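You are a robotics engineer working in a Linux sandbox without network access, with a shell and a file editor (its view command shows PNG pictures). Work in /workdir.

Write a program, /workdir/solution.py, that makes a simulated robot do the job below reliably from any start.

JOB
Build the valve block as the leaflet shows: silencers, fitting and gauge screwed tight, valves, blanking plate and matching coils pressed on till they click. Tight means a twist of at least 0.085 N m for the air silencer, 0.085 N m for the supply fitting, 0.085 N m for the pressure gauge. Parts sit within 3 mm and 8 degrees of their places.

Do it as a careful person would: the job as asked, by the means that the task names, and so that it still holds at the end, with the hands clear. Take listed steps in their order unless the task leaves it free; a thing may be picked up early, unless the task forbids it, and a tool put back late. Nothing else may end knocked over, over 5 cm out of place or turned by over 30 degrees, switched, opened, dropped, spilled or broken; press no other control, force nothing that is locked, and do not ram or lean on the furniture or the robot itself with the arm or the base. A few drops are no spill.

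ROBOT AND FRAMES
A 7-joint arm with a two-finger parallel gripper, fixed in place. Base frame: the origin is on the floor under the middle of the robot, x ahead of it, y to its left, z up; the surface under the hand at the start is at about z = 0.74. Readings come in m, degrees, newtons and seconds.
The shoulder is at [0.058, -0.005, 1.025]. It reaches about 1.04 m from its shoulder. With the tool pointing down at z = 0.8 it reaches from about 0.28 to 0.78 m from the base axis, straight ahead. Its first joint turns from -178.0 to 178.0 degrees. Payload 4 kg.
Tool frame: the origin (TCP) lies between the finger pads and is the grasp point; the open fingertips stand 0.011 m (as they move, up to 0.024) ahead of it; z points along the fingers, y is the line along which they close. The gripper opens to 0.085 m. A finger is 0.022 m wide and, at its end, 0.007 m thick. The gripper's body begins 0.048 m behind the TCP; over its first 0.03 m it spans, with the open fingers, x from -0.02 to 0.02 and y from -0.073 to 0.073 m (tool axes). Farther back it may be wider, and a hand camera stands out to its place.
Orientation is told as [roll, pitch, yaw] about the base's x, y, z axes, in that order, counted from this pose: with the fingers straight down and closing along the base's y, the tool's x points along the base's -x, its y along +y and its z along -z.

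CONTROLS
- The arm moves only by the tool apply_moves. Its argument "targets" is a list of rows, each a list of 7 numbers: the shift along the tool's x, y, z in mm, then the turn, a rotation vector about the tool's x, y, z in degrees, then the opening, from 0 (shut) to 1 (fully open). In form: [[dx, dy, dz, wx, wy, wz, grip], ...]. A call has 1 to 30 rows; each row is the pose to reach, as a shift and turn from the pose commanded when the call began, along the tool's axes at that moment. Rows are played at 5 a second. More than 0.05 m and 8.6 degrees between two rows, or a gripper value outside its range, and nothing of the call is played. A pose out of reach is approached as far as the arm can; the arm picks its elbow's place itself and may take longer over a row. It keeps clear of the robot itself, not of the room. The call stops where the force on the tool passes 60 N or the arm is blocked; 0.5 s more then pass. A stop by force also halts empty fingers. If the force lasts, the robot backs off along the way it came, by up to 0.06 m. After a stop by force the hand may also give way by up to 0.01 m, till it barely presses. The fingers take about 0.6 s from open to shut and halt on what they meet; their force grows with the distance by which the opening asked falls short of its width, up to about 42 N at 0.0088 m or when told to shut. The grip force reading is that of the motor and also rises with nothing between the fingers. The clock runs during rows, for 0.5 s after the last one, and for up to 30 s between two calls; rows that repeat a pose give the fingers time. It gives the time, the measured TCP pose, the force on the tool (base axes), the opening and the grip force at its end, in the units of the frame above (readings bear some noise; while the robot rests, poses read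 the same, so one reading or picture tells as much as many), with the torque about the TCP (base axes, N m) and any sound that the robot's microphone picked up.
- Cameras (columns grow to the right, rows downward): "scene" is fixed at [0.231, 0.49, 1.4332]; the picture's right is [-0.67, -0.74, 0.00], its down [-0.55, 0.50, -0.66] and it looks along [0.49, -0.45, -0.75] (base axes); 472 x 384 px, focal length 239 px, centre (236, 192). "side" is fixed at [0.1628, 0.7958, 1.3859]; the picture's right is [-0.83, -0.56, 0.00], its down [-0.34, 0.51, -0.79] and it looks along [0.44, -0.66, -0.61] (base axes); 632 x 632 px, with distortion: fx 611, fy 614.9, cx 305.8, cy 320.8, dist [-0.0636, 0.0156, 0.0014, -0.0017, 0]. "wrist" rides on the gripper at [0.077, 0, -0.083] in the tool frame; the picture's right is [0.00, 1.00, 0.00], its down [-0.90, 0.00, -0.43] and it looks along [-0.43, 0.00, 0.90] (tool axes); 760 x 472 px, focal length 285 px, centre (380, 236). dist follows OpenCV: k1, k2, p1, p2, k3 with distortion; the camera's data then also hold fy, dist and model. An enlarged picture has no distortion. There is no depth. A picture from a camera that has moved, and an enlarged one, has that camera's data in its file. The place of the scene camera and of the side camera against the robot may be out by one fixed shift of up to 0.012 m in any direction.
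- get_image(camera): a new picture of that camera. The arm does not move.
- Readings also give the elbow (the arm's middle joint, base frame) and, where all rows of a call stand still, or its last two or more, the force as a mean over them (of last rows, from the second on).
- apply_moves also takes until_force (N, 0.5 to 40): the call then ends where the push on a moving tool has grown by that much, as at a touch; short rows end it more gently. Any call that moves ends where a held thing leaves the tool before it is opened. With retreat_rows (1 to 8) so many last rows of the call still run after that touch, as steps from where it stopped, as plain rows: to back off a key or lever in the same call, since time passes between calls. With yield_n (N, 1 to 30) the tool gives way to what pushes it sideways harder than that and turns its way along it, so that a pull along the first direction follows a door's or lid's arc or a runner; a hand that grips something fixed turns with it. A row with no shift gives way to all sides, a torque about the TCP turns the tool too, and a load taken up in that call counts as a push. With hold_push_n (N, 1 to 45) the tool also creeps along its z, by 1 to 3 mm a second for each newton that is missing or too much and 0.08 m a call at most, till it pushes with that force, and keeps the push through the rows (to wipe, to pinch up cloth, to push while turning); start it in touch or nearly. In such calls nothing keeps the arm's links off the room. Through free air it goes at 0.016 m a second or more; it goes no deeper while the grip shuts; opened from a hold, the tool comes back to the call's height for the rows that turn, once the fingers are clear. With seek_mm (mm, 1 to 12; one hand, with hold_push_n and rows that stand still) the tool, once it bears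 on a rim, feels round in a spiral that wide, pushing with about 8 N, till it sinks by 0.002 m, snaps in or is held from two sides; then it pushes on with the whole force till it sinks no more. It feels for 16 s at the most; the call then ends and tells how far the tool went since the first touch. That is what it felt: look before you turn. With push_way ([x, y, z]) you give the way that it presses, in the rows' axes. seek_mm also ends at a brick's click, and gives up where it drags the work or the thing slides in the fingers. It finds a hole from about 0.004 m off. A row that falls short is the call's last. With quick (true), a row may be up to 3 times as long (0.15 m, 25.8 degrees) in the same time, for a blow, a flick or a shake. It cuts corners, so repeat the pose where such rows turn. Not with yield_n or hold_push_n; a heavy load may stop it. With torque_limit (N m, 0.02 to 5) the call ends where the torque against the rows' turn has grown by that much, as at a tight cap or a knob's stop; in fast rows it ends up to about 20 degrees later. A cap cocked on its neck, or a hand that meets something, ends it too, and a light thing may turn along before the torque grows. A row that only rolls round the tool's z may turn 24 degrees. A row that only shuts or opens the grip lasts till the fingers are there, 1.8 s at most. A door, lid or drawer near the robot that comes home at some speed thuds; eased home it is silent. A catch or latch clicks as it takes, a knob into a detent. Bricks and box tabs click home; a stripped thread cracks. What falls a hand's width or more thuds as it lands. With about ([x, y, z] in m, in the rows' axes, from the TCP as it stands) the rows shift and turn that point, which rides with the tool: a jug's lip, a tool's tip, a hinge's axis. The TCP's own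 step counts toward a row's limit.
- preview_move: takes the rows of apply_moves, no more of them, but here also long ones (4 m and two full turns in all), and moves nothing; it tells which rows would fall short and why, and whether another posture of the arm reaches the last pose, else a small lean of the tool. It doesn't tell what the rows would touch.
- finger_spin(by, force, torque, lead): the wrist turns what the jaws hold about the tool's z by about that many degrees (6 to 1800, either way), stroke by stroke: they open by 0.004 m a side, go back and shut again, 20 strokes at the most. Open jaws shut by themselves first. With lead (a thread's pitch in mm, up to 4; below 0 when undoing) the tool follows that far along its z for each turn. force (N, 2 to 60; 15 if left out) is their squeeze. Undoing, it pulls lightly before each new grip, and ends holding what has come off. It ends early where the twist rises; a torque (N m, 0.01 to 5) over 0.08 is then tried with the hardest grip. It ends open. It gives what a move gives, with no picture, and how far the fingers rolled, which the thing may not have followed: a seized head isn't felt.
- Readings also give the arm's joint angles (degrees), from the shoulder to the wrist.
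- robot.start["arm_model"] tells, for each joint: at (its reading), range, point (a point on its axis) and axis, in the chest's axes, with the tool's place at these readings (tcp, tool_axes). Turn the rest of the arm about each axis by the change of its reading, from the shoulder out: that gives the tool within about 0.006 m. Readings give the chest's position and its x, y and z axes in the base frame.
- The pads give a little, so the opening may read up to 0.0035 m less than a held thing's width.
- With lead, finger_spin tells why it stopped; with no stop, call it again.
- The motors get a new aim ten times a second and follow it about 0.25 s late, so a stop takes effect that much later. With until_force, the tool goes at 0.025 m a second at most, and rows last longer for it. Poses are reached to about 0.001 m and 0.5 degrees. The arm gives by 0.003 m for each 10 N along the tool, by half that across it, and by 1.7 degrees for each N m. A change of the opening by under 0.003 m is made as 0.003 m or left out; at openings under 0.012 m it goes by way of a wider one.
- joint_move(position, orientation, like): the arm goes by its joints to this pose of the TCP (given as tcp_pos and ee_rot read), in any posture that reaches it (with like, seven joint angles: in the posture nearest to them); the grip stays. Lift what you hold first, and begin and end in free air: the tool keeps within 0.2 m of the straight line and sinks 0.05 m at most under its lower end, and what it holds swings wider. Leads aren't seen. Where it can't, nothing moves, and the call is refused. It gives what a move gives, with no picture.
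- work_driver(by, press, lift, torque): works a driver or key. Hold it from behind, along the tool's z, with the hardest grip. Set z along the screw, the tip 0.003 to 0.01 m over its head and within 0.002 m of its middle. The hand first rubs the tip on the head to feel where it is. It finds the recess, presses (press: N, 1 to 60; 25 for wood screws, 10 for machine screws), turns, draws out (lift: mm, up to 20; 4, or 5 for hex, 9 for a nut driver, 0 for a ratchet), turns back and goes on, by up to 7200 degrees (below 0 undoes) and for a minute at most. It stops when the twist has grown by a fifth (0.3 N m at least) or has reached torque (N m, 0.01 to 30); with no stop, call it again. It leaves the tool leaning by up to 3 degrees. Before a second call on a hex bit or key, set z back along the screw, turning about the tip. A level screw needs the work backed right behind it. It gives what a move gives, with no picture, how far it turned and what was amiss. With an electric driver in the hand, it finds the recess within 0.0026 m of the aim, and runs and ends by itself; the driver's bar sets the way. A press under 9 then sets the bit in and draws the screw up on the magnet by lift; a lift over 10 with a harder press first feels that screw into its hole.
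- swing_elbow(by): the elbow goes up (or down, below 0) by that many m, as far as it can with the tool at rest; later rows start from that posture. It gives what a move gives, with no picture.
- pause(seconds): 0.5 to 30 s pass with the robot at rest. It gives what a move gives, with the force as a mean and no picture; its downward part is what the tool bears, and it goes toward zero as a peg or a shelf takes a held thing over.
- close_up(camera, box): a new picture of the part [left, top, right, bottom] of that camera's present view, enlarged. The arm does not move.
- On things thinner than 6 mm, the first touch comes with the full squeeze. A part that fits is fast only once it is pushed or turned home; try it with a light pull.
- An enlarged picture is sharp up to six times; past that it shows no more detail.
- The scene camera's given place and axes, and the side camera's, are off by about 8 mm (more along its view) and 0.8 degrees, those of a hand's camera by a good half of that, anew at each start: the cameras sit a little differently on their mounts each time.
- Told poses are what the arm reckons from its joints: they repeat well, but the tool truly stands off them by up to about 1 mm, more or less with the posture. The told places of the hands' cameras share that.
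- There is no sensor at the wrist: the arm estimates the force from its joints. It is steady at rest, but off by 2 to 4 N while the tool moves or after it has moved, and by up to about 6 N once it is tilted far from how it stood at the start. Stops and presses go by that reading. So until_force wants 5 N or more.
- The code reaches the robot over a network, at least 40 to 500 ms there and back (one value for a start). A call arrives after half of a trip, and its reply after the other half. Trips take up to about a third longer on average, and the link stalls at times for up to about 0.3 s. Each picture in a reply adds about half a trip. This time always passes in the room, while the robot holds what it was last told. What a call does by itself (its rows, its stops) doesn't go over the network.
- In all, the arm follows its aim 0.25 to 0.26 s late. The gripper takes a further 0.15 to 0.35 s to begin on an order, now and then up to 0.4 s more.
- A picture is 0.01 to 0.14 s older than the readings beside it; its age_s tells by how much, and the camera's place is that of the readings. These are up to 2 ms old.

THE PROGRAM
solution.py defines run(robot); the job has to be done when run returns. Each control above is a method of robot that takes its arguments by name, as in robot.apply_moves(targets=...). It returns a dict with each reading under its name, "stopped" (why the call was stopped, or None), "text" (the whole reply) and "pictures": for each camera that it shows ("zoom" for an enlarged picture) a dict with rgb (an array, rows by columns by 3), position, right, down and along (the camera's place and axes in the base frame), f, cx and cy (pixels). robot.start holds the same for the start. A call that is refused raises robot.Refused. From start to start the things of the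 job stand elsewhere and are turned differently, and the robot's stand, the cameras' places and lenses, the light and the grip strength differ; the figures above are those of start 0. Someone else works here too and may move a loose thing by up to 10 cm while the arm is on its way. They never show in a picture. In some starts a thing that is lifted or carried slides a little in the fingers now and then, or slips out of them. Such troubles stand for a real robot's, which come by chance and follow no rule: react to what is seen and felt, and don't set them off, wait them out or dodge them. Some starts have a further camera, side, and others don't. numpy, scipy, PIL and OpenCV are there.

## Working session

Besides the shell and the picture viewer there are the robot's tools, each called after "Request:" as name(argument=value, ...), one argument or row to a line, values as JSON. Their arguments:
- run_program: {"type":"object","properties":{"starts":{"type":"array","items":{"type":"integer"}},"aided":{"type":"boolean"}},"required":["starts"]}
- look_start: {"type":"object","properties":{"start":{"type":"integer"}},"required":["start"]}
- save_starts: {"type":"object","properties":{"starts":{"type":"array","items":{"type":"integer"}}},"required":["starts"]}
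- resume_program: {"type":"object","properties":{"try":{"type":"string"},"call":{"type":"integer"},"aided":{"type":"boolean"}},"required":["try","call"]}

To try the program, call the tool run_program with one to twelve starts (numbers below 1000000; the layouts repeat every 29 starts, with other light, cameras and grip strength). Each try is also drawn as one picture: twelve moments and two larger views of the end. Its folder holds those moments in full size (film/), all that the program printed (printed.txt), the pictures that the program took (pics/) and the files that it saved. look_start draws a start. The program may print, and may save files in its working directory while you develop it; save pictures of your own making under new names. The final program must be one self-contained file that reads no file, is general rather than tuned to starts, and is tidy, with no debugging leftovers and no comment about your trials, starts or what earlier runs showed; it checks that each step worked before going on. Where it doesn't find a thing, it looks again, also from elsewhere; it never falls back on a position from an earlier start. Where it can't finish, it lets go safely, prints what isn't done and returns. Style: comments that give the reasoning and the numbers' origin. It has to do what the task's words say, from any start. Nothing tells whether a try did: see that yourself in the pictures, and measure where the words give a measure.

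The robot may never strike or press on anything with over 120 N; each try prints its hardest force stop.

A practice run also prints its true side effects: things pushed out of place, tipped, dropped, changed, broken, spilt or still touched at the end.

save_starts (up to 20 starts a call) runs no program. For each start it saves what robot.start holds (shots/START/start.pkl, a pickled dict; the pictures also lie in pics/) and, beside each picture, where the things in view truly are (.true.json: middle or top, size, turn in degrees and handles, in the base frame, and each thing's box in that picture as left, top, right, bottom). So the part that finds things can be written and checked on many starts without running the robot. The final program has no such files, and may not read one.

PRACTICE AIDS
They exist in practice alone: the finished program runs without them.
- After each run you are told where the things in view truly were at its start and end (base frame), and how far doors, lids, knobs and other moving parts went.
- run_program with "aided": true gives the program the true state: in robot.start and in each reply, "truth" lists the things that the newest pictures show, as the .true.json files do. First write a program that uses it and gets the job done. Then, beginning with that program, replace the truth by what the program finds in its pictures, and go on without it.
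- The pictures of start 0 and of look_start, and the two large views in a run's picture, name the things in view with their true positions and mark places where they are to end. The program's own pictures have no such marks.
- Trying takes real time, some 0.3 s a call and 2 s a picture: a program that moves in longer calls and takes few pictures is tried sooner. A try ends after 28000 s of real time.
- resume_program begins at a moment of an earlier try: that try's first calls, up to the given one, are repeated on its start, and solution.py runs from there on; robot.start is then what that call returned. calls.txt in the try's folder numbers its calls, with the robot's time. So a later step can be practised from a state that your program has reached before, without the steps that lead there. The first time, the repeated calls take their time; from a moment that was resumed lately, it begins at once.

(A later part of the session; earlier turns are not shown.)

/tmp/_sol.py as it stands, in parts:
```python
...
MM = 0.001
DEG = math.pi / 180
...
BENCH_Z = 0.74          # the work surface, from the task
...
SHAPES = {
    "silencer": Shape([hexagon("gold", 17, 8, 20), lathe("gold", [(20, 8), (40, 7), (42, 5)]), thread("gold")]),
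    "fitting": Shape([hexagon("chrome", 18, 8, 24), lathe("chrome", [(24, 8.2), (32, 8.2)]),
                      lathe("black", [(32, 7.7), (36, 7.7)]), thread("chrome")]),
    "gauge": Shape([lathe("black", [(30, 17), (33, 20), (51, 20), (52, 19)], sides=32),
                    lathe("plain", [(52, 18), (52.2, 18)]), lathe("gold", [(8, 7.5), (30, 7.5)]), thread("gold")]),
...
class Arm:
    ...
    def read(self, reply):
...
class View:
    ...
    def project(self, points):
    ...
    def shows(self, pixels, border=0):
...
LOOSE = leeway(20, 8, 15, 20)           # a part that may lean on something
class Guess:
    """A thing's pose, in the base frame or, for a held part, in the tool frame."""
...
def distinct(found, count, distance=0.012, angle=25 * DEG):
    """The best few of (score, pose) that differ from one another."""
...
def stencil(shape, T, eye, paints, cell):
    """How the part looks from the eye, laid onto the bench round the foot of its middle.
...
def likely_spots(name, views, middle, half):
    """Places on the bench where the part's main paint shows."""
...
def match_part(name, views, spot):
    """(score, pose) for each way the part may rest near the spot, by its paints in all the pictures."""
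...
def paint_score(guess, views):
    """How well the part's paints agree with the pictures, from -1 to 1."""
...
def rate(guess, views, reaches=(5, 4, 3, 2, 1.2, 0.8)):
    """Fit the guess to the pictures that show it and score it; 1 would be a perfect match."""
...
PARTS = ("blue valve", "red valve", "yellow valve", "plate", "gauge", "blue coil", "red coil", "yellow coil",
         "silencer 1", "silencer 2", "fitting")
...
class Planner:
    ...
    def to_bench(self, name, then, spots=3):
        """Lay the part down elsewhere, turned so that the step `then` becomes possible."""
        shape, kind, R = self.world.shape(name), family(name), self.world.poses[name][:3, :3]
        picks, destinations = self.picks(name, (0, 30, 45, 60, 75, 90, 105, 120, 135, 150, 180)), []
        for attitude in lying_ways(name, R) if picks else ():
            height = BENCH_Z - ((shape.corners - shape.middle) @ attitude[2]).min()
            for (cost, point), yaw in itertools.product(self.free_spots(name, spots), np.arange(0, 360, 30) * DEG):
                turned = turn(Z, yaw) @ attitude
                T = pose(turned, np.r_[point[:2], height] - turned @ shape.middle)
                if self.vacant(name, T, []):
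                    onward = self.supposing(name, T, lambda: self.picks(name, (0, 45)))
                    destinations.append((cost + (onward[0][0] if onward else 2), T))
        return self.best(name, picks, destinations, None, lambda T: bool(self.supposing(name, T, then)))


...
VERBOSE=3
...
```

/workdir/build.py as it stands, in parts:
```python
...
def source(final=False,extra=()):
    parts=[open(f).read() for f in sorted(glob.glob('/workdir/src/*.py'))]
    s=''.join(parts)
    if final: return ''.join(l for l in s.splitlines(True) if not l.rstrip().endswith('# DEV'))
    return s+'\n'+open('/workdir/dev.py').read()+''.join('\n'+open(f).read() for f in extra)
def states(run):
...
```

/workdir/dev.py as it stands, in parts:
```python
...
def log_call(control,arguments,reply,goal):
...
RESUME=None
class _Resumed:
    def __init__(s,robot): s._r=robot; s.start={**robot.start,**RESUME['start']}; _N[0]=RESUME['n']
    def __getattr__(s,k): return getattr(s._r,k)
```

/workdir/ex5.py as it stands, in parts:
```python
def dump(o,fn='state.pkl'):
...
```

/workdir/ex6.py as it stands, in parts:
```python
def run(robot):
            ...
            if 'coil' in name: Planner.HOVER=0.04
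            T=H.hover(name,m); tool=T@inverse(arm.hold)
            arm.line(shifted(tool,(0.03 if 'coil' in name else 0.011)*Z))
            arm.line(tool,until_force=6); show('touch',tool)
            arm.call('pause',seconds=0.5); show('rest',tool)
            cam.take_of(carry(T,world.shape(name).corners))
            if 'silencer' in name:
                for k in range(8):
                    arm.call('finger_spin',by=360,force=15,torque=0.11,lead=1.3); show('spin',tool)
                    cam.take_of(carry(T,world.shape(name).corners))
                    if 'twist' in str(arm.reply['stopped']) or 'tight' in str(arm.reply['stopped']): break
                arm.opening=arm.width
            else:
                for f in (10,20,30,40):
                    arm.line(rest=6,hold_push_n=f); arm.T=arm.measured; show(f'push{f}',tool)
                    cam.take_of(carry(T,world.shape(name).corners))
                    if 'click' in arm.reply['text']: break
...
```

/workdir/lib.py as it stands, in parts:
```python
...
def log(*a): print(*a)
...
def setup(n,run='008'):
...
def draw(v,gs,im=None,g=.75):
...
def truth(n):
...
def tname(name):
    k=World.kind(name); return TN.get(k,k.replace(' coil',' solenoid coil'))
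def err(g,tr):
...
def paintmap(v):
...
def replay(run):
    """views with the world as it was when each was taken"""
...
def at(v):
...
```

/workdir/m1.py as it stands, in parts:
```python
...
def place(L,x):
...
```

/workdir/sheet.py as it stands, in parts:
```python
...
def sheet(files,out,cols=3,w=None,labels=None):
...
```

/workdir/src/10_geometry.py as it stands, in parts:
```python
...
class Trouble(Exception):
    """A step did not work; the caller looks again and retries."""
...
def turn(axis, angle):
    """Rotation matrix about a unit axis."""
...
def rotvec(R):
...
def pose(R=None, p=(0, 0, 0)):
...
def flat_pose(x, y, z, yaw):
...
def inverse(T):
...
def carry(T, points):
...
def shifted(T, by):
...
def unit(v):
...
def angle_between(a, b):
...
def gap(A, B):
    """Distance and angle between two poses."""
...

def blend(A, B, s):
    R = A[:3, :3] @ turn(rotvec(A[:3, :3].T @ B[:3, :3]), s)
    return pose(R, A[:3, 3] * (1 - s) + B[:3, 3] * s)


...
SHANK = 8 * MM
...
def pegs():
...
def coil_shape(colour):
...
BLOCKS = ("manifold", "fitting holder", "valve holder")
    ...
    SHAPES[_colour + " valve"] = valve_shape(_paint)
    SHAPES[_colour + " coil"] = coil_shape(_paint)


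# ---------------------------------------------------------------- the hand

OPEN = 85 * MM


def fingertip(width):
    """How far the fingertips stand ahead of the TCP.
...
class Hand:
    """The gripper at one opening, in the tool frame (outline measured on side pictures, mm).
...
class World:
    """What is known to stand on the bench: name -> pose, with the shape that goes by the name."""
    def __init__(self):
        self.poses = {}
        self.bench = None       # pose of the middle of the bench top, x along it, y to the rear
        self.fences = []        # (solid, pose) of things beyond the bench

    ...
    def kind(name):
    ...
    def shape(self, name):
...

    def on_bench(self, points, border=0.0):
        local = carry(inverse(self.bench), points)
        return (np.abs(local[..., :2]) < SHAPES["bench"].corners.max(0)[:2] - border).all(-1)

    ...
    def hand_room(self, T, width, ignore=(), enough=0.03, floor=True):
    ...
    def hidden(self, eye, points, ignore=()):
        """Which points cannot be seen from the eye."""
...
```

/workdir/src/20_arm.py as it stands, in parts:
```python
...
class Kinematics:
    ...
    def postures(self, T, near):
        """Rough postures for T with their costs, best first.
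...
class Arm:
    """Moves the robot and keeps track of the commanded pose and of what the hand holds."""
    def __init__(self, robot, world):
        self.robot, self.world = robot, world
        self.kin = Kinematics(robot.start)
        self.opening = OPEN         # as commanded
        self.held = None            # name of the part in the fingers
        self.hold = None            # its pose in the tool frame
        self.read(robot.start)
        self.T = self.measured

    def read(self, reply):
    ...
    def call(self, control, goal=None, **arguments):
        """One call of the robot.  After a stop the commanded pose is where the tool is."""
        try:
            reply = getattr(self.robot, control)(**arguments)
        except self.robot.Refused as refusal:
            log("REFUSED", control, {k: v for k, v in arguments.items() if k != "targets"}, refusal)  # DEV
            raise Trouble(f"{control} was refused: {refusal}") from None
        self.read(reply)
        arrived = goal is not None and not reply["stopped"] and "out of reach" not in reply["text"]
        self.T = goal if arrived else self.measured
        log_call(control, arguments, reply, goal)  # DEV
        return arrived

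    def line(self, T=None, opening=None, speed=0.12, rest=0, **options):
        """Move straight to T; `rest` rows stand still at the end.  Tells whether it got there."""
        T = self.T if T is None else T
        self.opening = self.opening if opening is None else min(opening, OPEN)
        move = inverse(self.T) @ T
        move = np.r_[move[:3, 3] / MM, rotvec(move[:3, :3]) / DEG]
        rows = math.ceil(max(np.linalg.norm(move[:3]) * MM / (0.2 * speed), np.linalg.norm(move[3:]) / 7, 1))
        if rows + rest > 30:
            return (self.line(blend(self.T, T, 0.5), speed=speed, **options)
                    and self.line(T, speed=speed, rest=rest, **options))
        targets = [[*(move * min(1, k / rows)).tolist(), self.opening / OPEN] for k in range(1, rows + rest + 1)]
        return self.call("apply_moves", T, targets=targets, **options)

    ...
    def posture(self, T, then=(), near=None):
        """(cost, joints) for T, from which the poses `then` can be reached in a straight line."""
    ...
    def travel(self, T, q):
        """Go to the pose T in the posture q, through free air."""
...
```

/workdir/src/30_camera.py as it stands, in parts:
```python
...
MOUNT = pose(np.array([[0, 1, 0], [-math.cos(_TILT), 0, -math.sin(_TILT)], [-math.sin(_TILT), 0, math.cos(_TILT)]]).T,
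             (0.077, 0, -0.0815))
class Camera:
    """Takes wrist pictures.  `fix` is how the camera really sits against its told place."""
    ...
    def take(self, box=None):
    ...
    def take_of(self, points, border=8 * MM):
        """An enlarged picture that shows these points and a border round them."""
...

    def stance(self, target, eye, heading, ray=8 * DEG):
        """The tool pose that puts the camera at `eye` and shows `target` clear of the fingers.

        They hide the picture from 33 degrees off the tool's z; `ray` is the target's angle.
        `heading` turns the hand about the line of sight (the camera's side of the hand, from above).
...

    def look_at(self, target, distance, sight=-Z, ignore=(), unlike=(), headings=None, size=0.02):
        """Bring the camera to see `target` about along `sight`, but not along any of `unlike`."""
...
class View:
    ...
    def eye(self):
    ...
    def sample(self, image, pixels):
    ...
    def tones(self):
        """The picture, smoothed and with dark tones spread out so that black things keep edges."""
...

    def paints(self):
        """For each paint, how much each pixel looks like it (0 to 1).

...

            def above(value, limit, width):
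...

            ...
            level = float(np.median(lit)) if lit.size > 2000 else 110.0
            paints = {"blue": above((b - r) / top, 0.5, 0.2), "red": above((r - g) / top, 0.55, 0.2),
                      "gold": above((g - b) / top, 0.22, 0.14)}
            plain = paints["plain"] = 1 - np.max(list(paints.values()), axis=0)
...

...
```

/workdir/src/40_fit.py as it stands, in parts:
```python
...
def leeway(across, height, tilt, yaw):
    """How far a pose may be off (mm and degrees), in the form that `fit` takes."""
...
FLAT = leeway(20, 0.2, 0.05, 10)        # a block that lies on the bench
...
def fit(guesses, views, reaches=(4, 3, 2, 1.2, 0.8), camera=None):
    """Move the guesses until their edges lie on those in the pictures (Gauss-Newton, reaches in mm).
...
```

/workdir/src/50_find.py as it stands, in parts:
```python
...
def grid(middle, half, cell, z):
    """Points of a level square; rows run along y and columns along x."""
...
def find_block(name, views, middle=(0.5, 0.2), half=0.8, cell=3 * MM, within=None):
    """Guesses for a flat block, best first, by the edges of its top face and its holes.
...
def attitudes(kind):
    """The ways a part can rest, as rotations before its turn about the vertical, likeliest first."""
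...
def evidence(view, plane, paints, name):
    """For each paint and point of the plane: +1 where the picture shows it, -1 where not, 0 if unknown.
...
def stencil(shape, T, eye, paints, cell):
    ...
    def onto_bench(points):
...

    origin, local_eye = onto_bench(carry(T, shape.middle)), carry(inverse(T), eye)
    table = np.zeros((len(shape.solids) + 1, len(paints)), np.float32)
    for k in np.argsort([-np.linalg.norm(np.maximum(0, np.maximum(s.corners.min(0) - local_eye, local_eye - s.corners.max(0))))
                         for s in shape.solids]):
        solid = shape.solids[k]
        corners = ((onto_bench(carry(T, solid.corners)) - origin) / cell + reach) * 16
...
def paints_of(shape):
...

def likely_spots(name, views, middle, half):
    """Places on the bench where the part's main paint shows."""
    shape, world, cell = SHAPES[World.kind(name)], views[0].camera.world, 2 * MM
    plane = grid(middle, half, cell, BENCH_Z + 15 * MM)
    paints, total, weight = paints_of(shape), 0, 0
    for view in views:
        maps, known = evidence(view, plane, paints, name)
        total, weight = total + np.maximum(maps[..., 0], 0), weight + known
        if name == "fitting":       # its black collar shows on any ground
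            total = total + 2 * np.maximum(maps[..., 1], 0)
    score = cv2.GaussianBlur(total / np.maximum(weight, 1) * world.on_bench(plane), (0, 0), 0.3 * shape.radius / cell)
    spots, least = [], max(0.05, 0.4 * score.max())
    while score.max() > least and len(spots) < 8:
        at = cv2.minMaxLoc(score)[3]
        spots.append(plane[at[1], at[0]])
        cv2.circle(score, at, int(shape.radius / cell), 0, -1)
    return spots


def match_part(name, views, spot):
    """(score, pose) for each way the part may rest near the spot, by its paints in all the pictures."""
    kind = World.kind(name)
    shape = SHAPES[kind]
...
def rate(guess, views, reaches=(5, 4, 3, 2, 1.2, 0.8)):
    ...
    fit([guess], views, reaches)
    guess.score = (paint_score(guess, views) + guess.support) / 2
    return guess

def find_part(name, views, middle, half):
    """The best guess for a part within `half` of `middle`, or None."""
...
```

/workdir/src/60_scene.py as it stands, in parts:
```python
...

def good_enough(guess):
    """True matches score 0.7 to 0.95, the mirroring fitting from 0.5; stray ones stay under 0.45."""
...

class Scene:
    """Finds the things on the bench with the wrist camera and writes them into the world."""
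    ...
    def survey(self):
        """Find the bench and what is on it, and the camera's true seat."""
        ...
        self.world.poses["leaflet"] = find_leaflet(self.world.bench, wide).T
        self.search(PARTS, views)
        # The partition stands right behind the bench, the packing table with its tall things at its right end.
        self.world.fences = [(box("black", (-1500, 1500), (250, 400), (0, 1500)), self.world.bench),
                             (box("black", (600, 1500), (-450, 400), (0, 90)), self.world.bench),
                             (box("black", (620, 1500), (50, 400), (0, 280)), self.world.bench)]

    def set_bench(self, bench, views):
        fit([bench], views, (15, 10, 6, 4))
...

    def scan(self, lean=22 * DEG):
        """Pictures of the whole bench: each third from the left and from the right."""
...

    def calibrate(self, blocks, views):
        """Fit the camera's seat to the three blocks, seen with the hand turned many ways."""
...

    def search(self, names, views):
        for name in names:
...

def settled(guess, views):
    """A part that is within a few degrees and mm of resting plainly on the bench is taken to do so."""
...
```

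View /workdir/v/a.png

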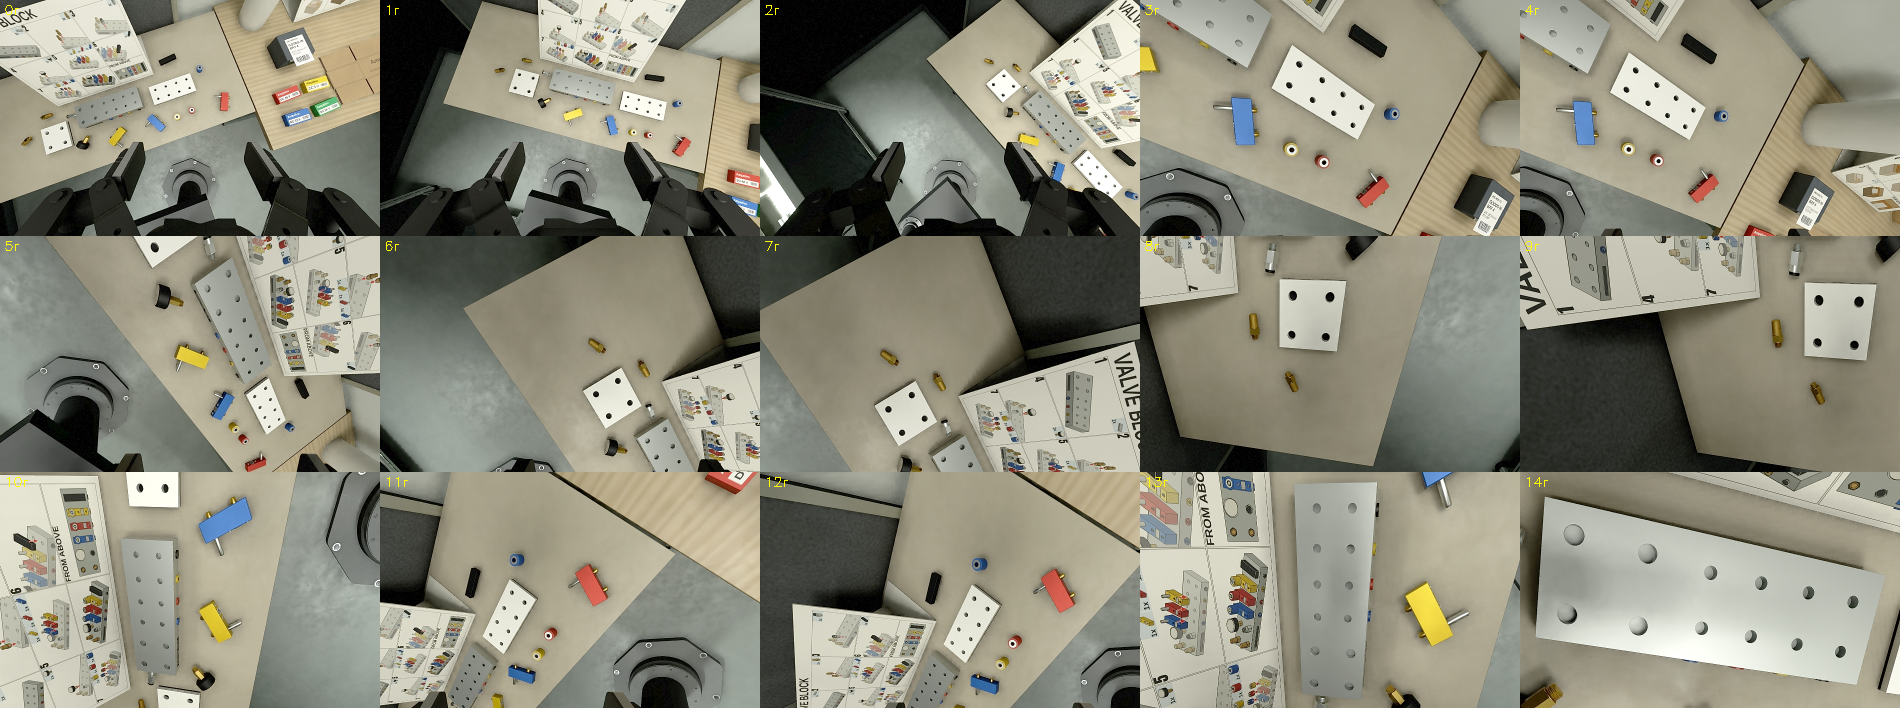

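```bash
cd /workdir && grep -E "^fitting" runs/009_start26/log.txt | cut -c1-300; cat > t3.py <<'E'
from lib import *
import lib; lib.VERBOSE=4
w,a,c,V=replay('009_start26'); at(V[16]); vs=V[3:16]
print(likely_spots('fitting',vs,w.bench[:2,3],.6))
spot=np.array([.659,.282,.755])
f=distinct(match_part('fitting',vs,spot),5)
for r,T in f:
    g=rate(Guess('fitting',T,LOOSE),vs); print(round(r,2),round(g.score,2),round(g.support,2),carry(g.T,g.shape.middle),math.acos(g.T[2,2])/DEG)
ims=[]
for v in vs:
    u=v.project(spot)
    if v.shows(u,5):
        for im in (draw(v,[g]),paintmap(v)): ims.append(cv2.resize(cv2.getRectSubPix(im,(100,100),tuple(u)),(200,200)))
sheet(ims,'v/a.png',8)
E
python3 t3.py
```

```text
fitting [(np.float64(0.4), np.float64(0.28), 0.23, [0.833, 0.647, 0.751], 138), (np.float64(0.38), np.float64(0.21), 0.16, [0.872, 0.649, 0.751], 128), (np.float64(0.37), np.float64(0.3), 0.25, [0.898, 0.385, 0.746], 100)]
fitting holder [0.5932 0.3587 0.7473]
fitting [(np.float64(0.4), np.float64(0.28), 0.24, [0.834, 0.647, 0.751], 137), (np.float64(0.4), np.float64(0.28), 0.25, [0.86, 0.647, 0.751], 137), (np.float64(0.39), np.float64(0.24), 0.15, [0.882, 0.648, 0.75], 120)]
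[array([0.861 , 0.6334, 0.755 ]), array([0.843 , 0.6374, 0.755 ]), array([0.875 , 0.6214, 0.755 ]), array([0.825 , 0.6414, 0.755 ]), array([0.851 , 0.3654, 0.755 ]), array([0.895 , 0.3894, 0.755 ]), array([0.879 , 0.6394, 0.755 ]), array([0.833 , 0.3614, 0.755 ])]
0.17 0.46 0.71 [0.6593 0.2802 0.7485] 89.9351072979445
0.09 0.29 0.42 [0.6629 0.2801 0.75  ] 95.23895467371332
0.08 0.29 0.39 [0.6564 0.2792 0.755 ] 171.55401366928808
0.06 0.3 0.45 [0.6558 0.2811 0.7497] 91.06609878382208
0.01 0.16 0.29 [0.665  0.2816 0.7516] 90.37580273808305
```

View /workdir/v/a.png

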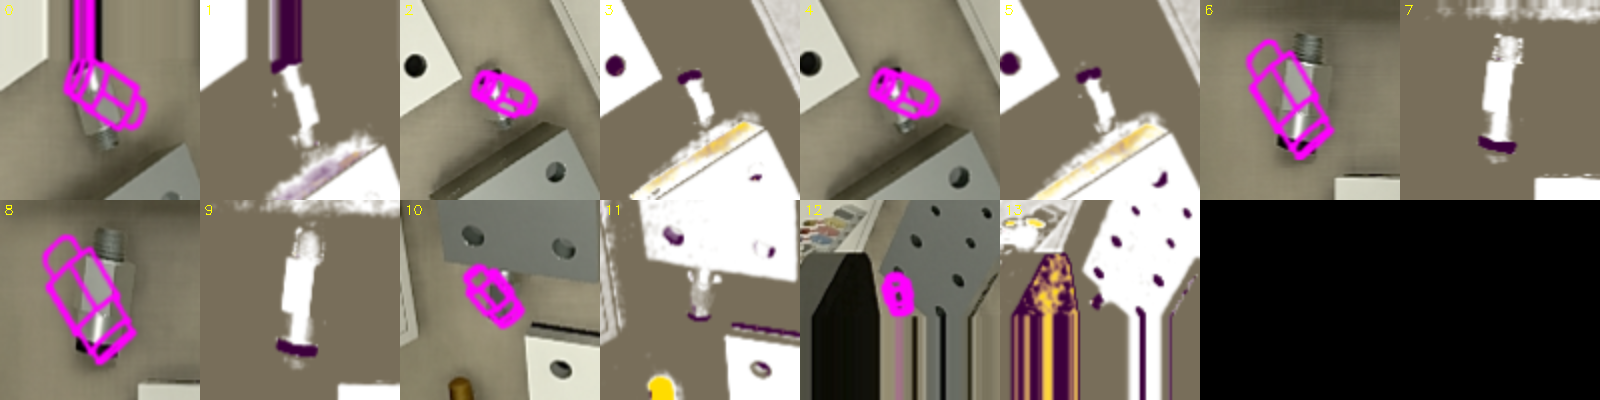

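```bash
cd /workdir && python3 - <<'E'
s=open('src/50_find.py').read()
a=s.index('def likely_spots'); b=s.index('def match_part')
s=s[:a]+'''def likely_spots(name, views, middle, half):
    """Places on the bench where the part's main paint shows near sharp edges (shadows have none)."""
    shape, world, cell = SHAPES[World.kind(name)], views[0].camera.world, 2 * MM
    plane = grid(middle, half, cell, BENCH_Z + 15 * MM)
    paints, total, weight = paints_of(shape), 0, 0
    for view in views:
        maps, known = evidence(view, plane, paints, name)
        shown = np.maximum(maps[..., 0], 0)
        if name == "fitting":       # its black collar shows on any ground
            shown = shown + 2 * np.maximum(maps[..., 1], 0)
        edges = view.sample(view.sharp(), view.project(plane)) * cv2.erode(np.abs(maps).max(2) > 0.05 and known, np.ones((3, 3)))
        total, weight = total + shown * np.minimum(1, 8 * cv2.GaussianBlur(edges, (0, 0), 3)), weight + known
    score = cv2.GaussianBlur(total / np.maximum(weight, 1) * world.on_bench(plane), (0, 0), 0.3 * shape.radius / cell)
    spots, least = [], max(0.04, 0.3 * score.max())
    while score.max() > least and len(spots) < 6:
        at = cv2.minMaxLoc(score)[3]
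        spots.append(plane[at[1], at[0]])
        cv2.circle(score, at, int(shape.radius / cell), 0, -1)
    return spots


'''.replace('np.abs(maps).max(2) > 0.05 and known','known * (np.abs(maps).max(2) > 0.05)')+s[b:]
a=s.index('def find_part')
s=s[:a]+'''def find_part(name, views, middle, half, expected=None):
    """Guesses for a part within `half` of `middle`, best first; `expected` is a pose worth trying."""
    found = [distinct(match_part(name, views, spot), 6) for spot in likely_spots(name, views, middle, half)]
    top = max((ways[0][0] for ways in found if ways), default=0)
    starts = [T for ways in found for rough, T in ways if rough > max(0.05, top - 0.3, ways[0][0] - 0.15)]
    guesses = [rate(Guess(name, T, LOOSE), views) for T in starts[:16] + ([] if expected is None else [expected])]
    guesses.sort(key=lambda g: -g.score)
    if guesses and name.endswith("valve"):      # only the stem tells its two ends apart
        guesses.append(rate(Guess(name, guesses[0].T @ flat_pose(0, 0, 0, math.pi), LOOSE), views))
        guesses.sort(key=lambda g: -g.score)
    log(name, [(round(g.score, 2), round(g.support, 2), carry(g.T, g.shape.middle).round(3).tolist(), round(math.degrees(math.acos(g.T[2, 2])))) for g in guesses][:VERBOSE])  # DEV
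    return guesses
'''
open('src/50_find.py','w').write(s)
s=open('src/30_camera.py').read()
s=s.replace('''    def paints(self):''','''    def sharp(self):
        """How much of each pixel's surroundings lies on a sharp edge; grain and shadows stay under 0.02 a pixel."""
        if "sharp" not in self.cache:
            slope = np.hypot(cv2.Sobel(self.tones(), -1, 1, 0), cv2.Sobel(self.tones(), -1, 0, 1)).max(2) / 8
            self.cache["sharp"] = cv2.blur(np.clip(slope / 0.015 - 1, 0, 1), (3, 3))
        return self.cache["sharp"]

    def paints(self):''')
open('src/30_camera.py','w').write(s)
E
cat > t3.py <<'E'
from lib import *
import lib; lib.VERBOSE=3
for run in sys.argv[1:]:
    w,a,c,V=replay(run); at(V[16]); vs=V[3:16]; tr=truth(int(run.split('start')[1]))
    for k in PARTS: w.poses.pop(k,None)
    for k in PARTS:
        t=time.time(); lib.log=lambda *a:0
        G=find_part(k,vs,w.bench[:2,3],.6)
        if not G: print(k,'none'); continue
        m=carry(G[0].T,G[0].shape.middle); o=[g for g in G if np.linalg.norm(carry(g.T,g.shape.middle)-m)>.02]
        print(k,round(G[0].score,2),round(G[0].support,2),err(G[0],tr),'second',[round(g.score,2) for g in G[1:2]],'elsewhere',[round(g.score,2) for g in o[:1]],len(G),round(time.time()-t,1))
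        if G[0].score>.4: w.poses[k]=G[0].T
E
python3 t3.py 009_start26 009_start14
```

```text
blue valve 0.76 0.84 ([0.3, -0.7, -0.4], 91, 90) second [0.76] elsewhere [] 11 13.2
red valve 0.74 0.87 ([-0.3, -0.7, 0.1], 90, 90) second [0.74] elsewhere [] 13 7.9
yellow valve 0.84 0.89 ([0.1, -1.5, -0.9], 90, 90) second [0.83] elsewhere [] 11 12.3
plate 0.91 0.99 ([0.8, -1.0, -0.9], 4, 0) second [0.91] elsewhere [] 15 4.7
gauge 0.78 0.87 ([0.4, -1.1, -1.0], 89, 90) second [0.78] elsewhere [] 2 2.1
blue coil 0.71 0.98 ([0.3, -0.8, -1.7], 180, 0) second [0.71] elsewhere [] 16 2.9
red coil 0.59 0.85 ([0.1, -0.5, 0.3], 0, 0) second [0.59] elsewhere [] 2 1.5
yellow coil 0.44 0.44 ([118.9, 599.6, -6.8], 89, 0) second [0.44] elsewhere [0.43] 16 3.2
silencer 1 0.91 0.98 ([0.1, -1.8, -0.4], 92, 94) second [0.91] elsewhere [] 6 1.7
silencer 2 0.95 1.0 ([0.3, -1.6, -0.0], 95, 94) second [0.94] elsewhere [0.34] 16 3.3
fitting 0.46 0.7 ([0.3, -1.8, -0.5], 90, 90) second [0.34] elsewhere [0.34] 11 4.3
blue valve 0.77 0.78 ([0.3, -0.3, -4.4], 91, 90) second [0.77] elsewhere [] 12 4.4
red valve 0.76 0.87 ([3.2, -0.9, -6.5], 91, 90) second [0.76] elsewhere [] 13 4.2
yellow valve 0.8 0.81 ([-0.0, 0.3, -1.8], 89, 90) second [0.79] elsewhere [0.55] 13 10.0
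plate 0.86 0.98 ([0.8, 0.5, -1.1], 1, 0) second [0.86] elsewhere [] 11 4.4
gauge 0.89 0.97 ([1.5, 0.6, -2.5], 90, 90) second [0.64] elsewhere [] 2 1.7
blue coil 0.73 0.96 ([0.3, 0.7, -0.9], 0, 0) second [0.73] elsewhere [] 2 2.5
red coil none
yellow coil 0.88 0.98 ([0.4, 0.7, 0.2], 3, 0) second [] elsewhere [] 1 2.2
silencer 1 0.89 0.92 ([0.3, 1.0, -0.3], 93, 94) second [0.89] elsewhere [0.88] 8 1.9
silencer 2 0.88 0.97 ([1.0, 1.1, -2.7], 93, 94) second [0.88] elsewhere [] 4 1.1
fitting 0.56 0.82 ([-0.2, 1.0, -1.4], 90, 90) second [0.56] elsewhere [0.4] 16 3.5
```

```bash
cd /workdir && cat > t4.py <<'E'
from lib import *
ims=[]
for run,names in (('009_start26',('blue','red','yellow')),('009_start14',('red',))):
    w,a,c,V=replay(run); at(V[16]); vs=V[3:16]; tr=truth(int(run.split('start')[1]))
    for nm in names:
        spot=np.array([t['centre'] for t in tr if t['name']==nm+' solenoid coil'][0]); k=0
        for v in vs:
            u=v.project(spot)
            if v.shows(u,5) and k<4:
                k+=1
                for im in (v.rgb[:,:,::-1].copy(),paintmap(v)): ims.append(cv2.resize(cv2.getRectSubPix(im,(70,70),tuple(u)),(175,175)))
        ims+=[np.zeros((175,175,3),np.uint8)]*(8-2*k)
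sheet(ims,'v/a.png',8)
E
python3 t4.py
```

```text
(no output)
```

View /workdir/v/a.png

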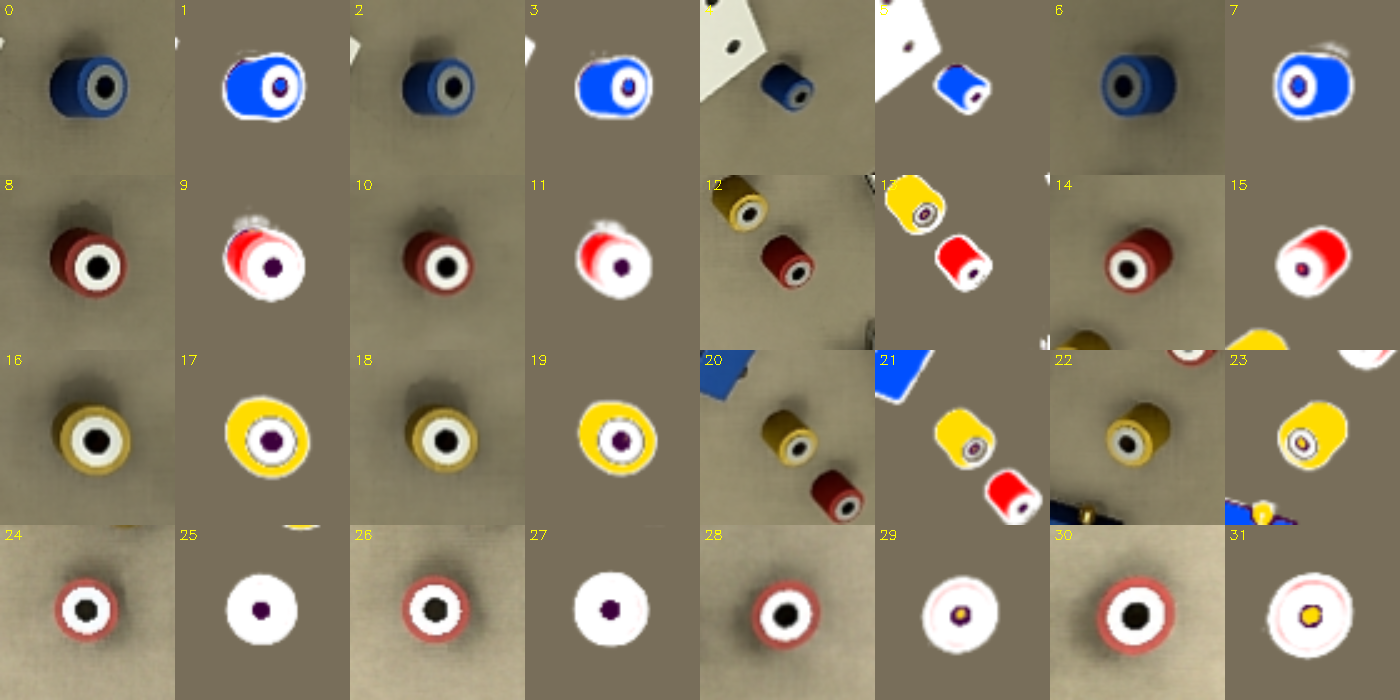

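```bash
cd /workdir && python3 - <<'E'
s=open('src/30_camera.py').read()
s=s.replace('''above((b - r) / top, 0.5, 0.2), "red": above((r - g) / top, 0.55, 0.2),
                      "gold": above((g - b) / top, 0.22, 0.14)}''','''above((b - r) / top, 0.47, 0.2), "red": above((r - g - np.abs(g - b)) / top, 0.2, 0.12),
                      "gold": above((g - b) / top, 0.22, 0.14)}''')
open('src/30_camera.py','w').write(s)
E
cat > t5.py <<'E'
from lib import *
w,a,c,V=replay('009_start26'); at(V[16]); vs=V[3:16]
for k in PARTS[5:]: w.poses.pop(k,None)
for k in ('blue coil','yellow coil'):
    for spot in likely_spots(k,vs,w.bench[:2,3],.6):
        f=distinct(match_part(k,vs,spot),6); print(k,spot,[(round(r,2),round(math.acos(T[2,2])/DEG)) for r,T in f])
for k,p in (('blue coil',(.673,-.2838)),('yellow coil',(.508,-.126))):
    for T in (flat_pose(*p,.74,0),pose(turn(X,math.pi),(*p,.766))):
        g=rate(Guess(k,T,LOOSE),vs); print(k,g.score,g.support,paint_score(g,vs),g.moved)
g=Guess('blue coil',flat_pose(.673,-.2838,.74,0),LOOSE); v=vs[0]
L=stencil(g.shape,g.T,v.eye,['blue','plain'],.8*MM); cv2.imwrite('v/a.png',cv2.resize((128+np.hstack([L[...,0],L[...,1]])/np.abs(L).max()*127).astype(np.uint8),None,fx=3,fy=3))
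print(np.abs(L).sum((0,1)))
E
python3 t5.py
```

```text
blue coil [ 0.667  -0.2786  0.755 ] [(np.float64(0.43), 90), (np.float64(0.43), 90), (np.float64(0.42), 0), (np.float64(0.4), 180), (np.float64(0.38), 90), (np.float64(0.38), 90)]
blue coil [ 0.665  -0.2966  0.755 ] [(np.float64(0.41), 0), (np.float64(0.41), 90), (np.float64(0.38), 180), (np.float64(0.37), 90), (np.float64(0.37), 90), (np.float64(0.36), 90)]
blue coil [ 0.685  -0.2826  0.755 ] [(np.float64(0.43), 90), (np.float64(0.41), 0), (np.float64(0.41), 90), (np.float64(0.38), 180), (np.float64(0.37), 90), (np.float64(0.37), 90)]
yellow coil [0.691  0.3814 0.755 ] [(np.float64(0.48), 0), (np.float64(0.42), 90), (np.float64(0.41), 90), (np.float64(0.41), 90), (np.float64(0.4), 90), (np.float64(0.36), 90)]
yellow coil [0.619  0.4754 0.755 ] [(np.float64(0.41), 90), (np.float64(0.4), 90), (np.float64(0.4), 90), (np.float64(0.39), 90), (np.float64(0.37), 90), (np.float64(0.37), 90)]
yellow coil [0.693  0.3634 0.755 ] [(np.float64(0.34), 90), (np.float64(0.34), 0), (np.float64(0.32), 90), (np.float64(0.3), 90), (np.float64(0.29), 90), (np.float64(0.29), 90)]
yellow coil [0.613  0.4934 0.755 ] [(np.float64(0.4), 90), (np.float64(0.35), 90), (np.float64(0.35), 90), (np.float64(0.34), 90), (np.float64(0.33), 90), (np.float64(0.32), 90)]
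yellow coil [ 0.503  -0.1346  0.755 ] [(np.float64(0.57), 0), (np.float64(0.35), 180), (np.float64(0.35), 90), (np.float64(0.34), 90), (np.float64(0.33), 90), (np.float64(0.33), 90)]
yellow coil [ 0.505  -0.1166  0.755 ] [(np.float64(0.59), 0), (np.float64(0.36), 180), (np.float64(0.34), 90), (np.float64(0.34), 90), (np.float64(0.34), 90), (np.float64(0.34), 90)]
blue coil 0.6937828542596464 0.9161147902870683 0.4714509182322244 [ 0.0002  0.0001  0.0004 -0.0028  0.0016 -0.1107]
blue coil 0.7249541670084223 0.9750000000000446 0.47490833401679994 [ 0.0003  0.     -0.0017 -0.0014 -0.0078 -0.064 ]
yellow coil 0.7967280781914641 0.9402173913044128 0.6532387650785152 [ 0.0005 -0.0003  0.0002 -0.0067 -0.0037 -0.0739]
yellow coil 0.7127151995692175 0.9875000000000224 0.4379303991384126 [ 0.0006 -0.0003 -0.0019 -0.0054 -0.0044 -0.1422]
[1. 0.]
```

```bash
cd /workdir && python3 - <<'E'
s=open('src/50_find.py').read()
a=s.index('    for k in np.argsort([-np.linalg.norm'); b=s.index('        solid = shape.solids[k]')
s=s[:a]+'''    # The solids are stacked along the part's z, so the one nearest to the eye in z covers the others.
    for k in np.argsort([-max(0, s.corners[:, 2].min() - local_z, local_z - s.corners[:, 2].max()) for s in shape.solids]):
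'''+s[b:]
s=s.replace("origin, local_eye = onto_bench(carry(T, shape.middle)), carry(inverse(T), eye)","origin, local_z = onto_bench(carry(T, shape.middle)), carry(inverse(T), eye)[2]")
s=s.replace("cv2.circle(score, at, int(shape.radius / cell), 0, -1)","cv2.circle(score, at, int((shape.radius + 8 * MM) / cell), 0, -1)")
a=s.index('    found = [distinct(match_part'); b=s.index('    guesses.sort')
s=s[:a]+'''    found = [distinct(match_part(name, views, spot), 5) for spot in likely_spots(name, views, middle, half)]
    found = distinct([way for ways in found for way in ways if way[0] > max(0.05, ways[0][0] - 0.15)], 12)
    starts = [T for rough, T in found if rough > found[0][0] - 0.3] + ([] if expected is None else [expected])
    guesses = [rate(Guess(name, T, LOOSE), views) for T in starts]
'''+s[b:]
open('src/50_find.py','w').write(s)
E
python3 t3.py 009_start26 009_start14
```

```text
blue valve 0.75 0.82 ([0.3, -0.7, -0.4], 91, 90) second [0.68] elsewhere [] 5 12.3
red valve 0.8 0.86 ([-0.3, -0.7, 0.1], 90, 90) second [0.73] elsewhere [] 5 6.4
yellow valve 0.83 0.87 ([0.1, -1.5, -0.9], 90, 90) second [0.72] elsewhere [] 6 12.0
plate 0.91 0.99 ([0.8, -1.0, -0.9], 4, 0) second [0.87] elsewhere [] 5 3.4
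gauge 0.88 0.9 ([0.4, -1.2, -1.0], 89, 90) second [0.87] elsewhere [] 2 2.5
blue coil 0.8 0.91 ([0.2, -0.7, 0.4], 0, 0) second [] elsewhere [] 1 1.6
red coil 0.9 0.96 ([0.1, -0.5, 0.4], 0, 0) second [] elsewhere [] 1 2.4
yellow coil 0.87 0.93 ([0.5, -1.3, 0.2], 0, 0) second [0.44] elsewhere [0.44] 8 3.5
silencer 1 0.91 0.98 ([0.1, -1.8, -0.4], 92, 94) second [0.9] elsewhere [0.9] 4 1.2
silencer 2 0.9 0.96 ([0.4, -1.2, -1.4], 91, 94) second [0.67] elsewhere [] 2 1.1
fitting 0.46 0.7 ([0.3, -1.8, -0.5], 90, 90) second [0.33] elsewhere [0.29] 12 4.7
blue valve 0.77 0.77 ([0.4, -0.1, -3.3], 91, 90) second [0.72] elsewhere [] 7 3.9
red valve 0.8 0.87 ([3.2, -0.9, -6.5], 91, 90) second [0.76] elsewhere [] 6 3.2
yellow valve 0.8 0.8 ([-0.0, 0.3, -1.8], 89, 90) second [0.71] elsewhere [0.57] 7 9.1
plate 0.86 0.98 ([0.8, 0.5, -1.1], 1, 0) second [0.6] elsewhere [] 4 3.4
gauge 0.9 0.97 ([1.5, 0.6, -2.5], 90, 90) second [0.65] elsewhere [] 3 2.0
blue coil 0.85 0.96 ([0.3, 0.7, -0.9], 0, 0) second [] elsewhere [] 1 2.3
red coil 0.92 1.0 ([0.6, 0.7, 2.2], 1, 0) second [] elsewhere [] 1 1.6
yellow coil 0.88 0.98 ([0.4, 0.7, 0.2], 3, 0) second [] elsewhere [] 1 2.0
silencer 1 0.89 0.92 ([0.3, 1.0, -0.3], 93, 94) second [0.88] elsewhere [0.88] 4 1.4
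silencer 2 0.88 0.97 ([1.0, 1.1, -2.7], 93, 94) second [0.61] elsewhere [] 2 1.1
fitting 0.55 0.82 ([-0.2, 1.0, -1.4], 90, 90) second [0.54] elsewhere [0.17] 9 3.4
```

```bash
cd /workdir && python3 - <<'E'
import re
def sub(f,a,b,cnt=1):
    s=open(f).read(); assert a in s,(f,a); open(f,'w').write(s.replace(a,b) if cnt==0 else s.replace(a,b,cnt))
def between(f,a,b,new):
    s=open(f).read(); i=s.index(a); j=s.index(b,i) if b else len(s); open(f,'w').write(s[:i]+new+s[j:])
G='src/10_geometry.py'
sub(G,'''def blend(A, B, s):''','''def same_roll(T, like):
    """T, turned about its own z to be as near to `like` as it can."""
    M = T[:3, :3].T @ like[:3, :3]
    return T @ flat_pose(0, 0, 0, math.atan2(M[1, 0] - M[0, 1], M[0, 0] + M[1, 1]))


def blend(A, B, s):''')
sub(G,'''    SHAPES[_colour + " coil"] = coil_shape(_paint)
''','''    SHAPES[_colour + " coil"] = coil_shape(_paint)
THREADED = ("silencer", "fitting", "gauge")


def family(name):
    """The sort of a part, without its colour or number."""
    return World.kind(name).split()[-1]
''')
sub(G,'''        self.bench = None       # pose''','''        self.fitted = []        # the parts that are fast on the manifold
        self.bench = None       # pose''')
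sub(G,'''    def on_bench(self''','''    def move_block(self, name, T):
        """Give a thing a new pose; the manifold and what is fitted to it move as one."""
        change, assembly = T @ inverse(self.poses[name]), ["manifold"] + self.fitted
        for other in assembly if name in assembly else [name]:
            self.poses[other] = change @ self.poses[other]

    def on_bench(self''')
A='src/20_arm.py'
between(A,'        self.read(reply)\n        arrived','    def line(self','''        self.read(reply)
        self.clicks += "snap" in reply["text"] or "click" in reply["text"]
        # The arm gives by up to 0.3 mm for each newton; any farther off, it did not get there.
        arrived = (goal is not None and not reply["stopped"] and "out of reach" not in reply["text"]
                   and gap(goal, self.measured)[0] < 4 * MM + 0.5 * MM * np.linalg.norm(self.force))
        self.T = goal if arrived else self.measured
        log_call(control, arguments, reply, goal)  # DEV
        if self.held and self.width < self.held_width - 8 * MM:
            name, self.held = self.held, None
            self.world.poses[name] = flat_pose(*self.measured[:2, 3], BENCH_Z, 0)       # where to start looking
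            raise Trouble(f"the {name} slipped out of the fingers")
        return arrived

''')
sub(A,'''        self.hold = None            # its pose in the tool frame
''','''        self.hold = None            # its pose in the tool frame
        self.held_width = 0.0
        self.clicks = 0             # how many have been heard so far
''')
C='src/30_camera.py'
sub(C,'''    def stance(self''','''    def cover(self, points, detail=0.6 * MM, overlap=0.04):
        """Enlarged pictures, a pixel to `detail`, that together show those of the points that are in sight."""
        local = carry(inverse(self.arm.T @ MOUNT @ self.fix), points)
        pixels = local[:, :2] / np.maximum(local[:, 2:], MM) * self.f + self.centre
        keep = ((pixels > 0) & (pixels < self.size)).all(1) & ~self.world.hidden(carry(self.arm.T, MOUNT[:3, 3]), points)
        if not keep.any():
            return []
        pixels, scale = pixels[keep], self.f / np.median(local[keep, 2])
        window, margin = self.size * min(1, detail * scale), overlap * scale / 2
        low, high = pixels.min(0) - margin, pixels.max(0) + margin
        counts = np.ceil((high - low - 2 * margin) / (window - 2 * margin) - 0.1).clip(1).astype(int)
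        lines = [np.linspace(a + w / 2, b - w / 2, n) if n > 1 else [(a + b) / 2] for a, b, w, n in zip(low, high, window, counts)]
        views = []
        for middle in np.clip(list(itertools.product(*lines)), window / 2, self.size - window / 2):
            inside = (np.abs(pixels - middle) < window / 2 - margin).all(1)
            if inside.sum() > 0.02 * keep.sum():
                views.append(self.take([*(middle - window / 2), *(middle + window / 2)]))
                pixels = pixels[~inside]
        return views

    def stance(self''')
F='src/40_fit.py'
s=open(F).read()+'''

def ways_round(name, T):
    """T, and the turn about the part's axis that is most easily mistaken for it.

    Only the stem tells a valve's ends apart, and a hexagon may show a flat or a corner.
    """
    angle = {"valve": 180, "silencer": 30, "fitting": 30}.get(family(name))
    return [T] + ([T @ flat_pose(0, 0, 0, angle * DEG)] if angle else [])


def best_fit(name, starts, sigma, views, in_hand=False, reaches=(4, 3, 2, 1.2, 0.8, 0.6)):
    """The guess with the most support among fits from several starting poses."""
    guesses = [Guess(name, T, sigma, in_hand) for start in starts for T in ways_round(name, start)]
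    for guess in guesses:
        fit([guess], views, reaches)
    return max(guesses, key=lambda g: g.support)
'''
open(F,'w').write(s)
N='src/50_find.py'
sub(N,'''    guess.score = (paint_score(guess, views) + guess.support) / 2''','''    trust = 0.25 if guess.name == "fitting" else 0.5        # chrome shows whatever it mirrors
    guess.score = trust * paint_score(guess, views) + (1 - trust) * guess.support''')
between(N,'    guesses.sort(key=lambda g: -g.score)\n    if guesses','    log(name, [(round','''    if guesses:
        best = max(guesses, key=lambda g: g.score)
        guesses += [rate(Guess(name, T, LOOSE), views) for T in ways_round(name, best.T)[1:]]
    guesses.sort(key=lambda g: -g.score)
''')
S='src/60_scene.py'
between(S,'def good_enough','class Scene','''LIKELY, SURE = 0.55, 0.68       # scores: true matches give 0.6 to 0.95, stray ones stay under 0.5


''')
between(S,'    def scan(self','    def calibrate','''    def scan(self):
        """Pictures of the whole bench, each spot from two places a quarter of a metre apart."""
        bench, views = self.world.bench, []
        rear = math.atan2(bench[1, 1], bench[0, 1])
        spots = np.array(list(itertools.product(np.arange(-0.55, 0.56, 0.025), np.arange(-0.25, 0.26, 0.025), [0.01])))
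        spots = spots[np.linalg.norm(carry(bench, spots)[:, :2], axis=1) < 1.05]        # farther ones are out of reach
        for x in np.linspace(0.52, -0.52, 5):
            sight = bench[:3, :3] @ unit(np.array([-0.4 * x, 0.2, -1]))
            try:
                self.camera.look_at(carry(bench, (0.8 * x, -0.06, 0)), 0.5, sight, headings=rear + np.radians([0, -25, 25]))
            except Trouble:
                continue
            views += self.camera.cover(carry(bench, spots[np.abs(spots[:, 0] - x) < 0.29]))
        return views

''')
sub(S,'''        self.search(PARTS, views)
        # The partition''','''        # The partition''')
sub(S,'''(50, 400), (0, 280)), self.world.bench)]
''','''(50, 400), (0, 280)), self.world.bench)]
        self.search(views)
''')
between(S,'    def search(self','def settled','''    def search(self, views):
        """Find all loose parts afresh in these pictures; the doubtful ones get a close look."""
        names = [name for name in PARTS if name not in self.world.fitted and name != self.arm.held]
        for name in names:
            self.world.poses.pop(name, None)
        for look_closely in (False, True):
            for name in names:
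                if name not in self.world.poses:
                    guesses = find_part(name, views, self.world.bench[:2, 3], 0.6)
                    if guesses and guesses[0].score > SURE:
                        self.world.poses[name] = settled(guesses[0], views).T
                    elif look_closely:
                        self.confirm_any(name, guesses)

    def views_of(self, spot, half, count=2, ignore=(), distance=0.3):
        """Enlarged pictures of a spot from directions that differ by some 35 degrees."""
        sights, views = [], []
        for _ in range(count):
            sights.append(self.camera.look_at(spot, distance, ignore=ignore, unlike=sights))
            views.append(self.camera.take_of(spot + half * np.array([X, -X, Y, -Y])))
        return views

    def confirm(self, name, T, reach=0.025):
        """Look closely at where a part is thought to be.  Tells whether it is there, and notes its pose."""
        shape = self.world.shape(name)
        spot = carry(T, shape.middle)
        views = self.views_of(spot, shape.radius + reach, ignore=[name], distance=0.3 + reach)
        guesses = find_part(name, views, spot, reach, T)
        if guesses[0].score > LIKELY:
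            self.world.poses[name] = settled(guesses[0], views).T
        return guesses[0].score > LIKELY

    def confirm_any(self, name, guesses):
        return any(self.confirm(name, T) for _, T in distinct([(g.score, g.T) for g in guesses], 4, 0.04, math.pi))

    def locate(self, name):
        """Look closely at a part; where it is not in its place, look round that and then everywhere."""
        world = self.world
        if name in world.poses:
            if self.confirm(name, world.poses[name]):
                return
            spot, reach = world.middle(name), 0.15      # things are moved by up to 10 cm
            guesses = find_part(name, self.views_of(spot, reach + 0.03, ignore=[name], distance=0.45), spot, reach)
            if self.confirm_any(name, [g for g in guesses if g.score > 0.4]):
                return
        self.search(self.scan())
        if name not in world.poses or not self.confirm(name, world.poses[name]):
            raise Trouble(f"the {name} was not found")

    def locate_block(self, name):
        """Find a block again that is not where it was."""
        name = name if name in BLOCKS else "manifold"
        spot, was = self.world.middle(name), self.world.poses[name]
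        views = self.views_of(spot, SHAPES[name].radius + 0.1, ignore=[name, *self.world.fitted], distance=0.5)
        guesses = [Guess(name, was, FLAT)] + [g for _, g in find_block(name, views, spot, SHAPES[name].radius + 0.13)]
        for guess in guesses:
            fit([guess], views, (8, 6, 4, 3, 2, 1.2, 0.8))
        best = max(guesses, key=lambda g: g.support)
        log("block found again", name, [round(g.support, 2) for g in guesses], gap(best.T, was))  # DEV
        if best.support < 0.5:
            raise Trouble(f"the {name} was not found")
        self.world.move_block(name, best.T)

    def sits_right(self, name, block, seat, views):
        """Whether the pictures show the part at `seat` (in the block's frame), to 2 mm and 5 degrees."""
        base = Guess(block, self.world.poses[block], leeway(1.5, 0.3, 0.05, 0.4))
        fit([base], views, (3, 2, 1.2, 0.8))
        goal = base.T @ seat
        is_round = family(name) not in ("valve", "plate")
        part = best_fit(name, [goal], leeway(0.7, 4, 3, 20 if is_round else 3), views)
        off, askew = gap(same_roll(part.T, goal) if is_round else part.T, goal)
        log("sits", name, len(views), round(base.support, 2), round(base.seen, 2), (base.moved / ([MM] * 3 + [DEG] * 3)).round(1), round(part.support, 2), round(part.seen, 2), ((part.T - goal)[:3, 3] / MM).round(1), round(askew / DEG, 1))  # DEV
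        return part.support > 0.5 and off < 2 * MM and askew < 5 * DEG


''')
E
cat > src/70_plan.py <<'E'


# ---------------------------------------------------------------- planning grasps and places

# Round parts: width, and how far up the part the pads' middle bears, from above and from the side (mm).
ROUND_GRIPS = {"silencer": (16, 32, 16, 32), "fitting": (18, 23, 20, 26), "gauge": (40, 46, 40, 42), "coil": (25, 17, 25, 17)}
STEEP = -0.49       # the fingers are never held flatter than 30 degrees: the hand would meet the bench


def travel_in(name, block):
    """How far a part goes into what takes it; `block` None is the bench."""
    return 0 if block is None else 27 * MM if family(name) == "coil" else SHANK


class Grasp:
    """The tool's pose in a part's frame, with the part's width there."""

    def __init__(self, tool, width, cost=0.0):
        self.tool, self.width, self.cost = tool, width, cost
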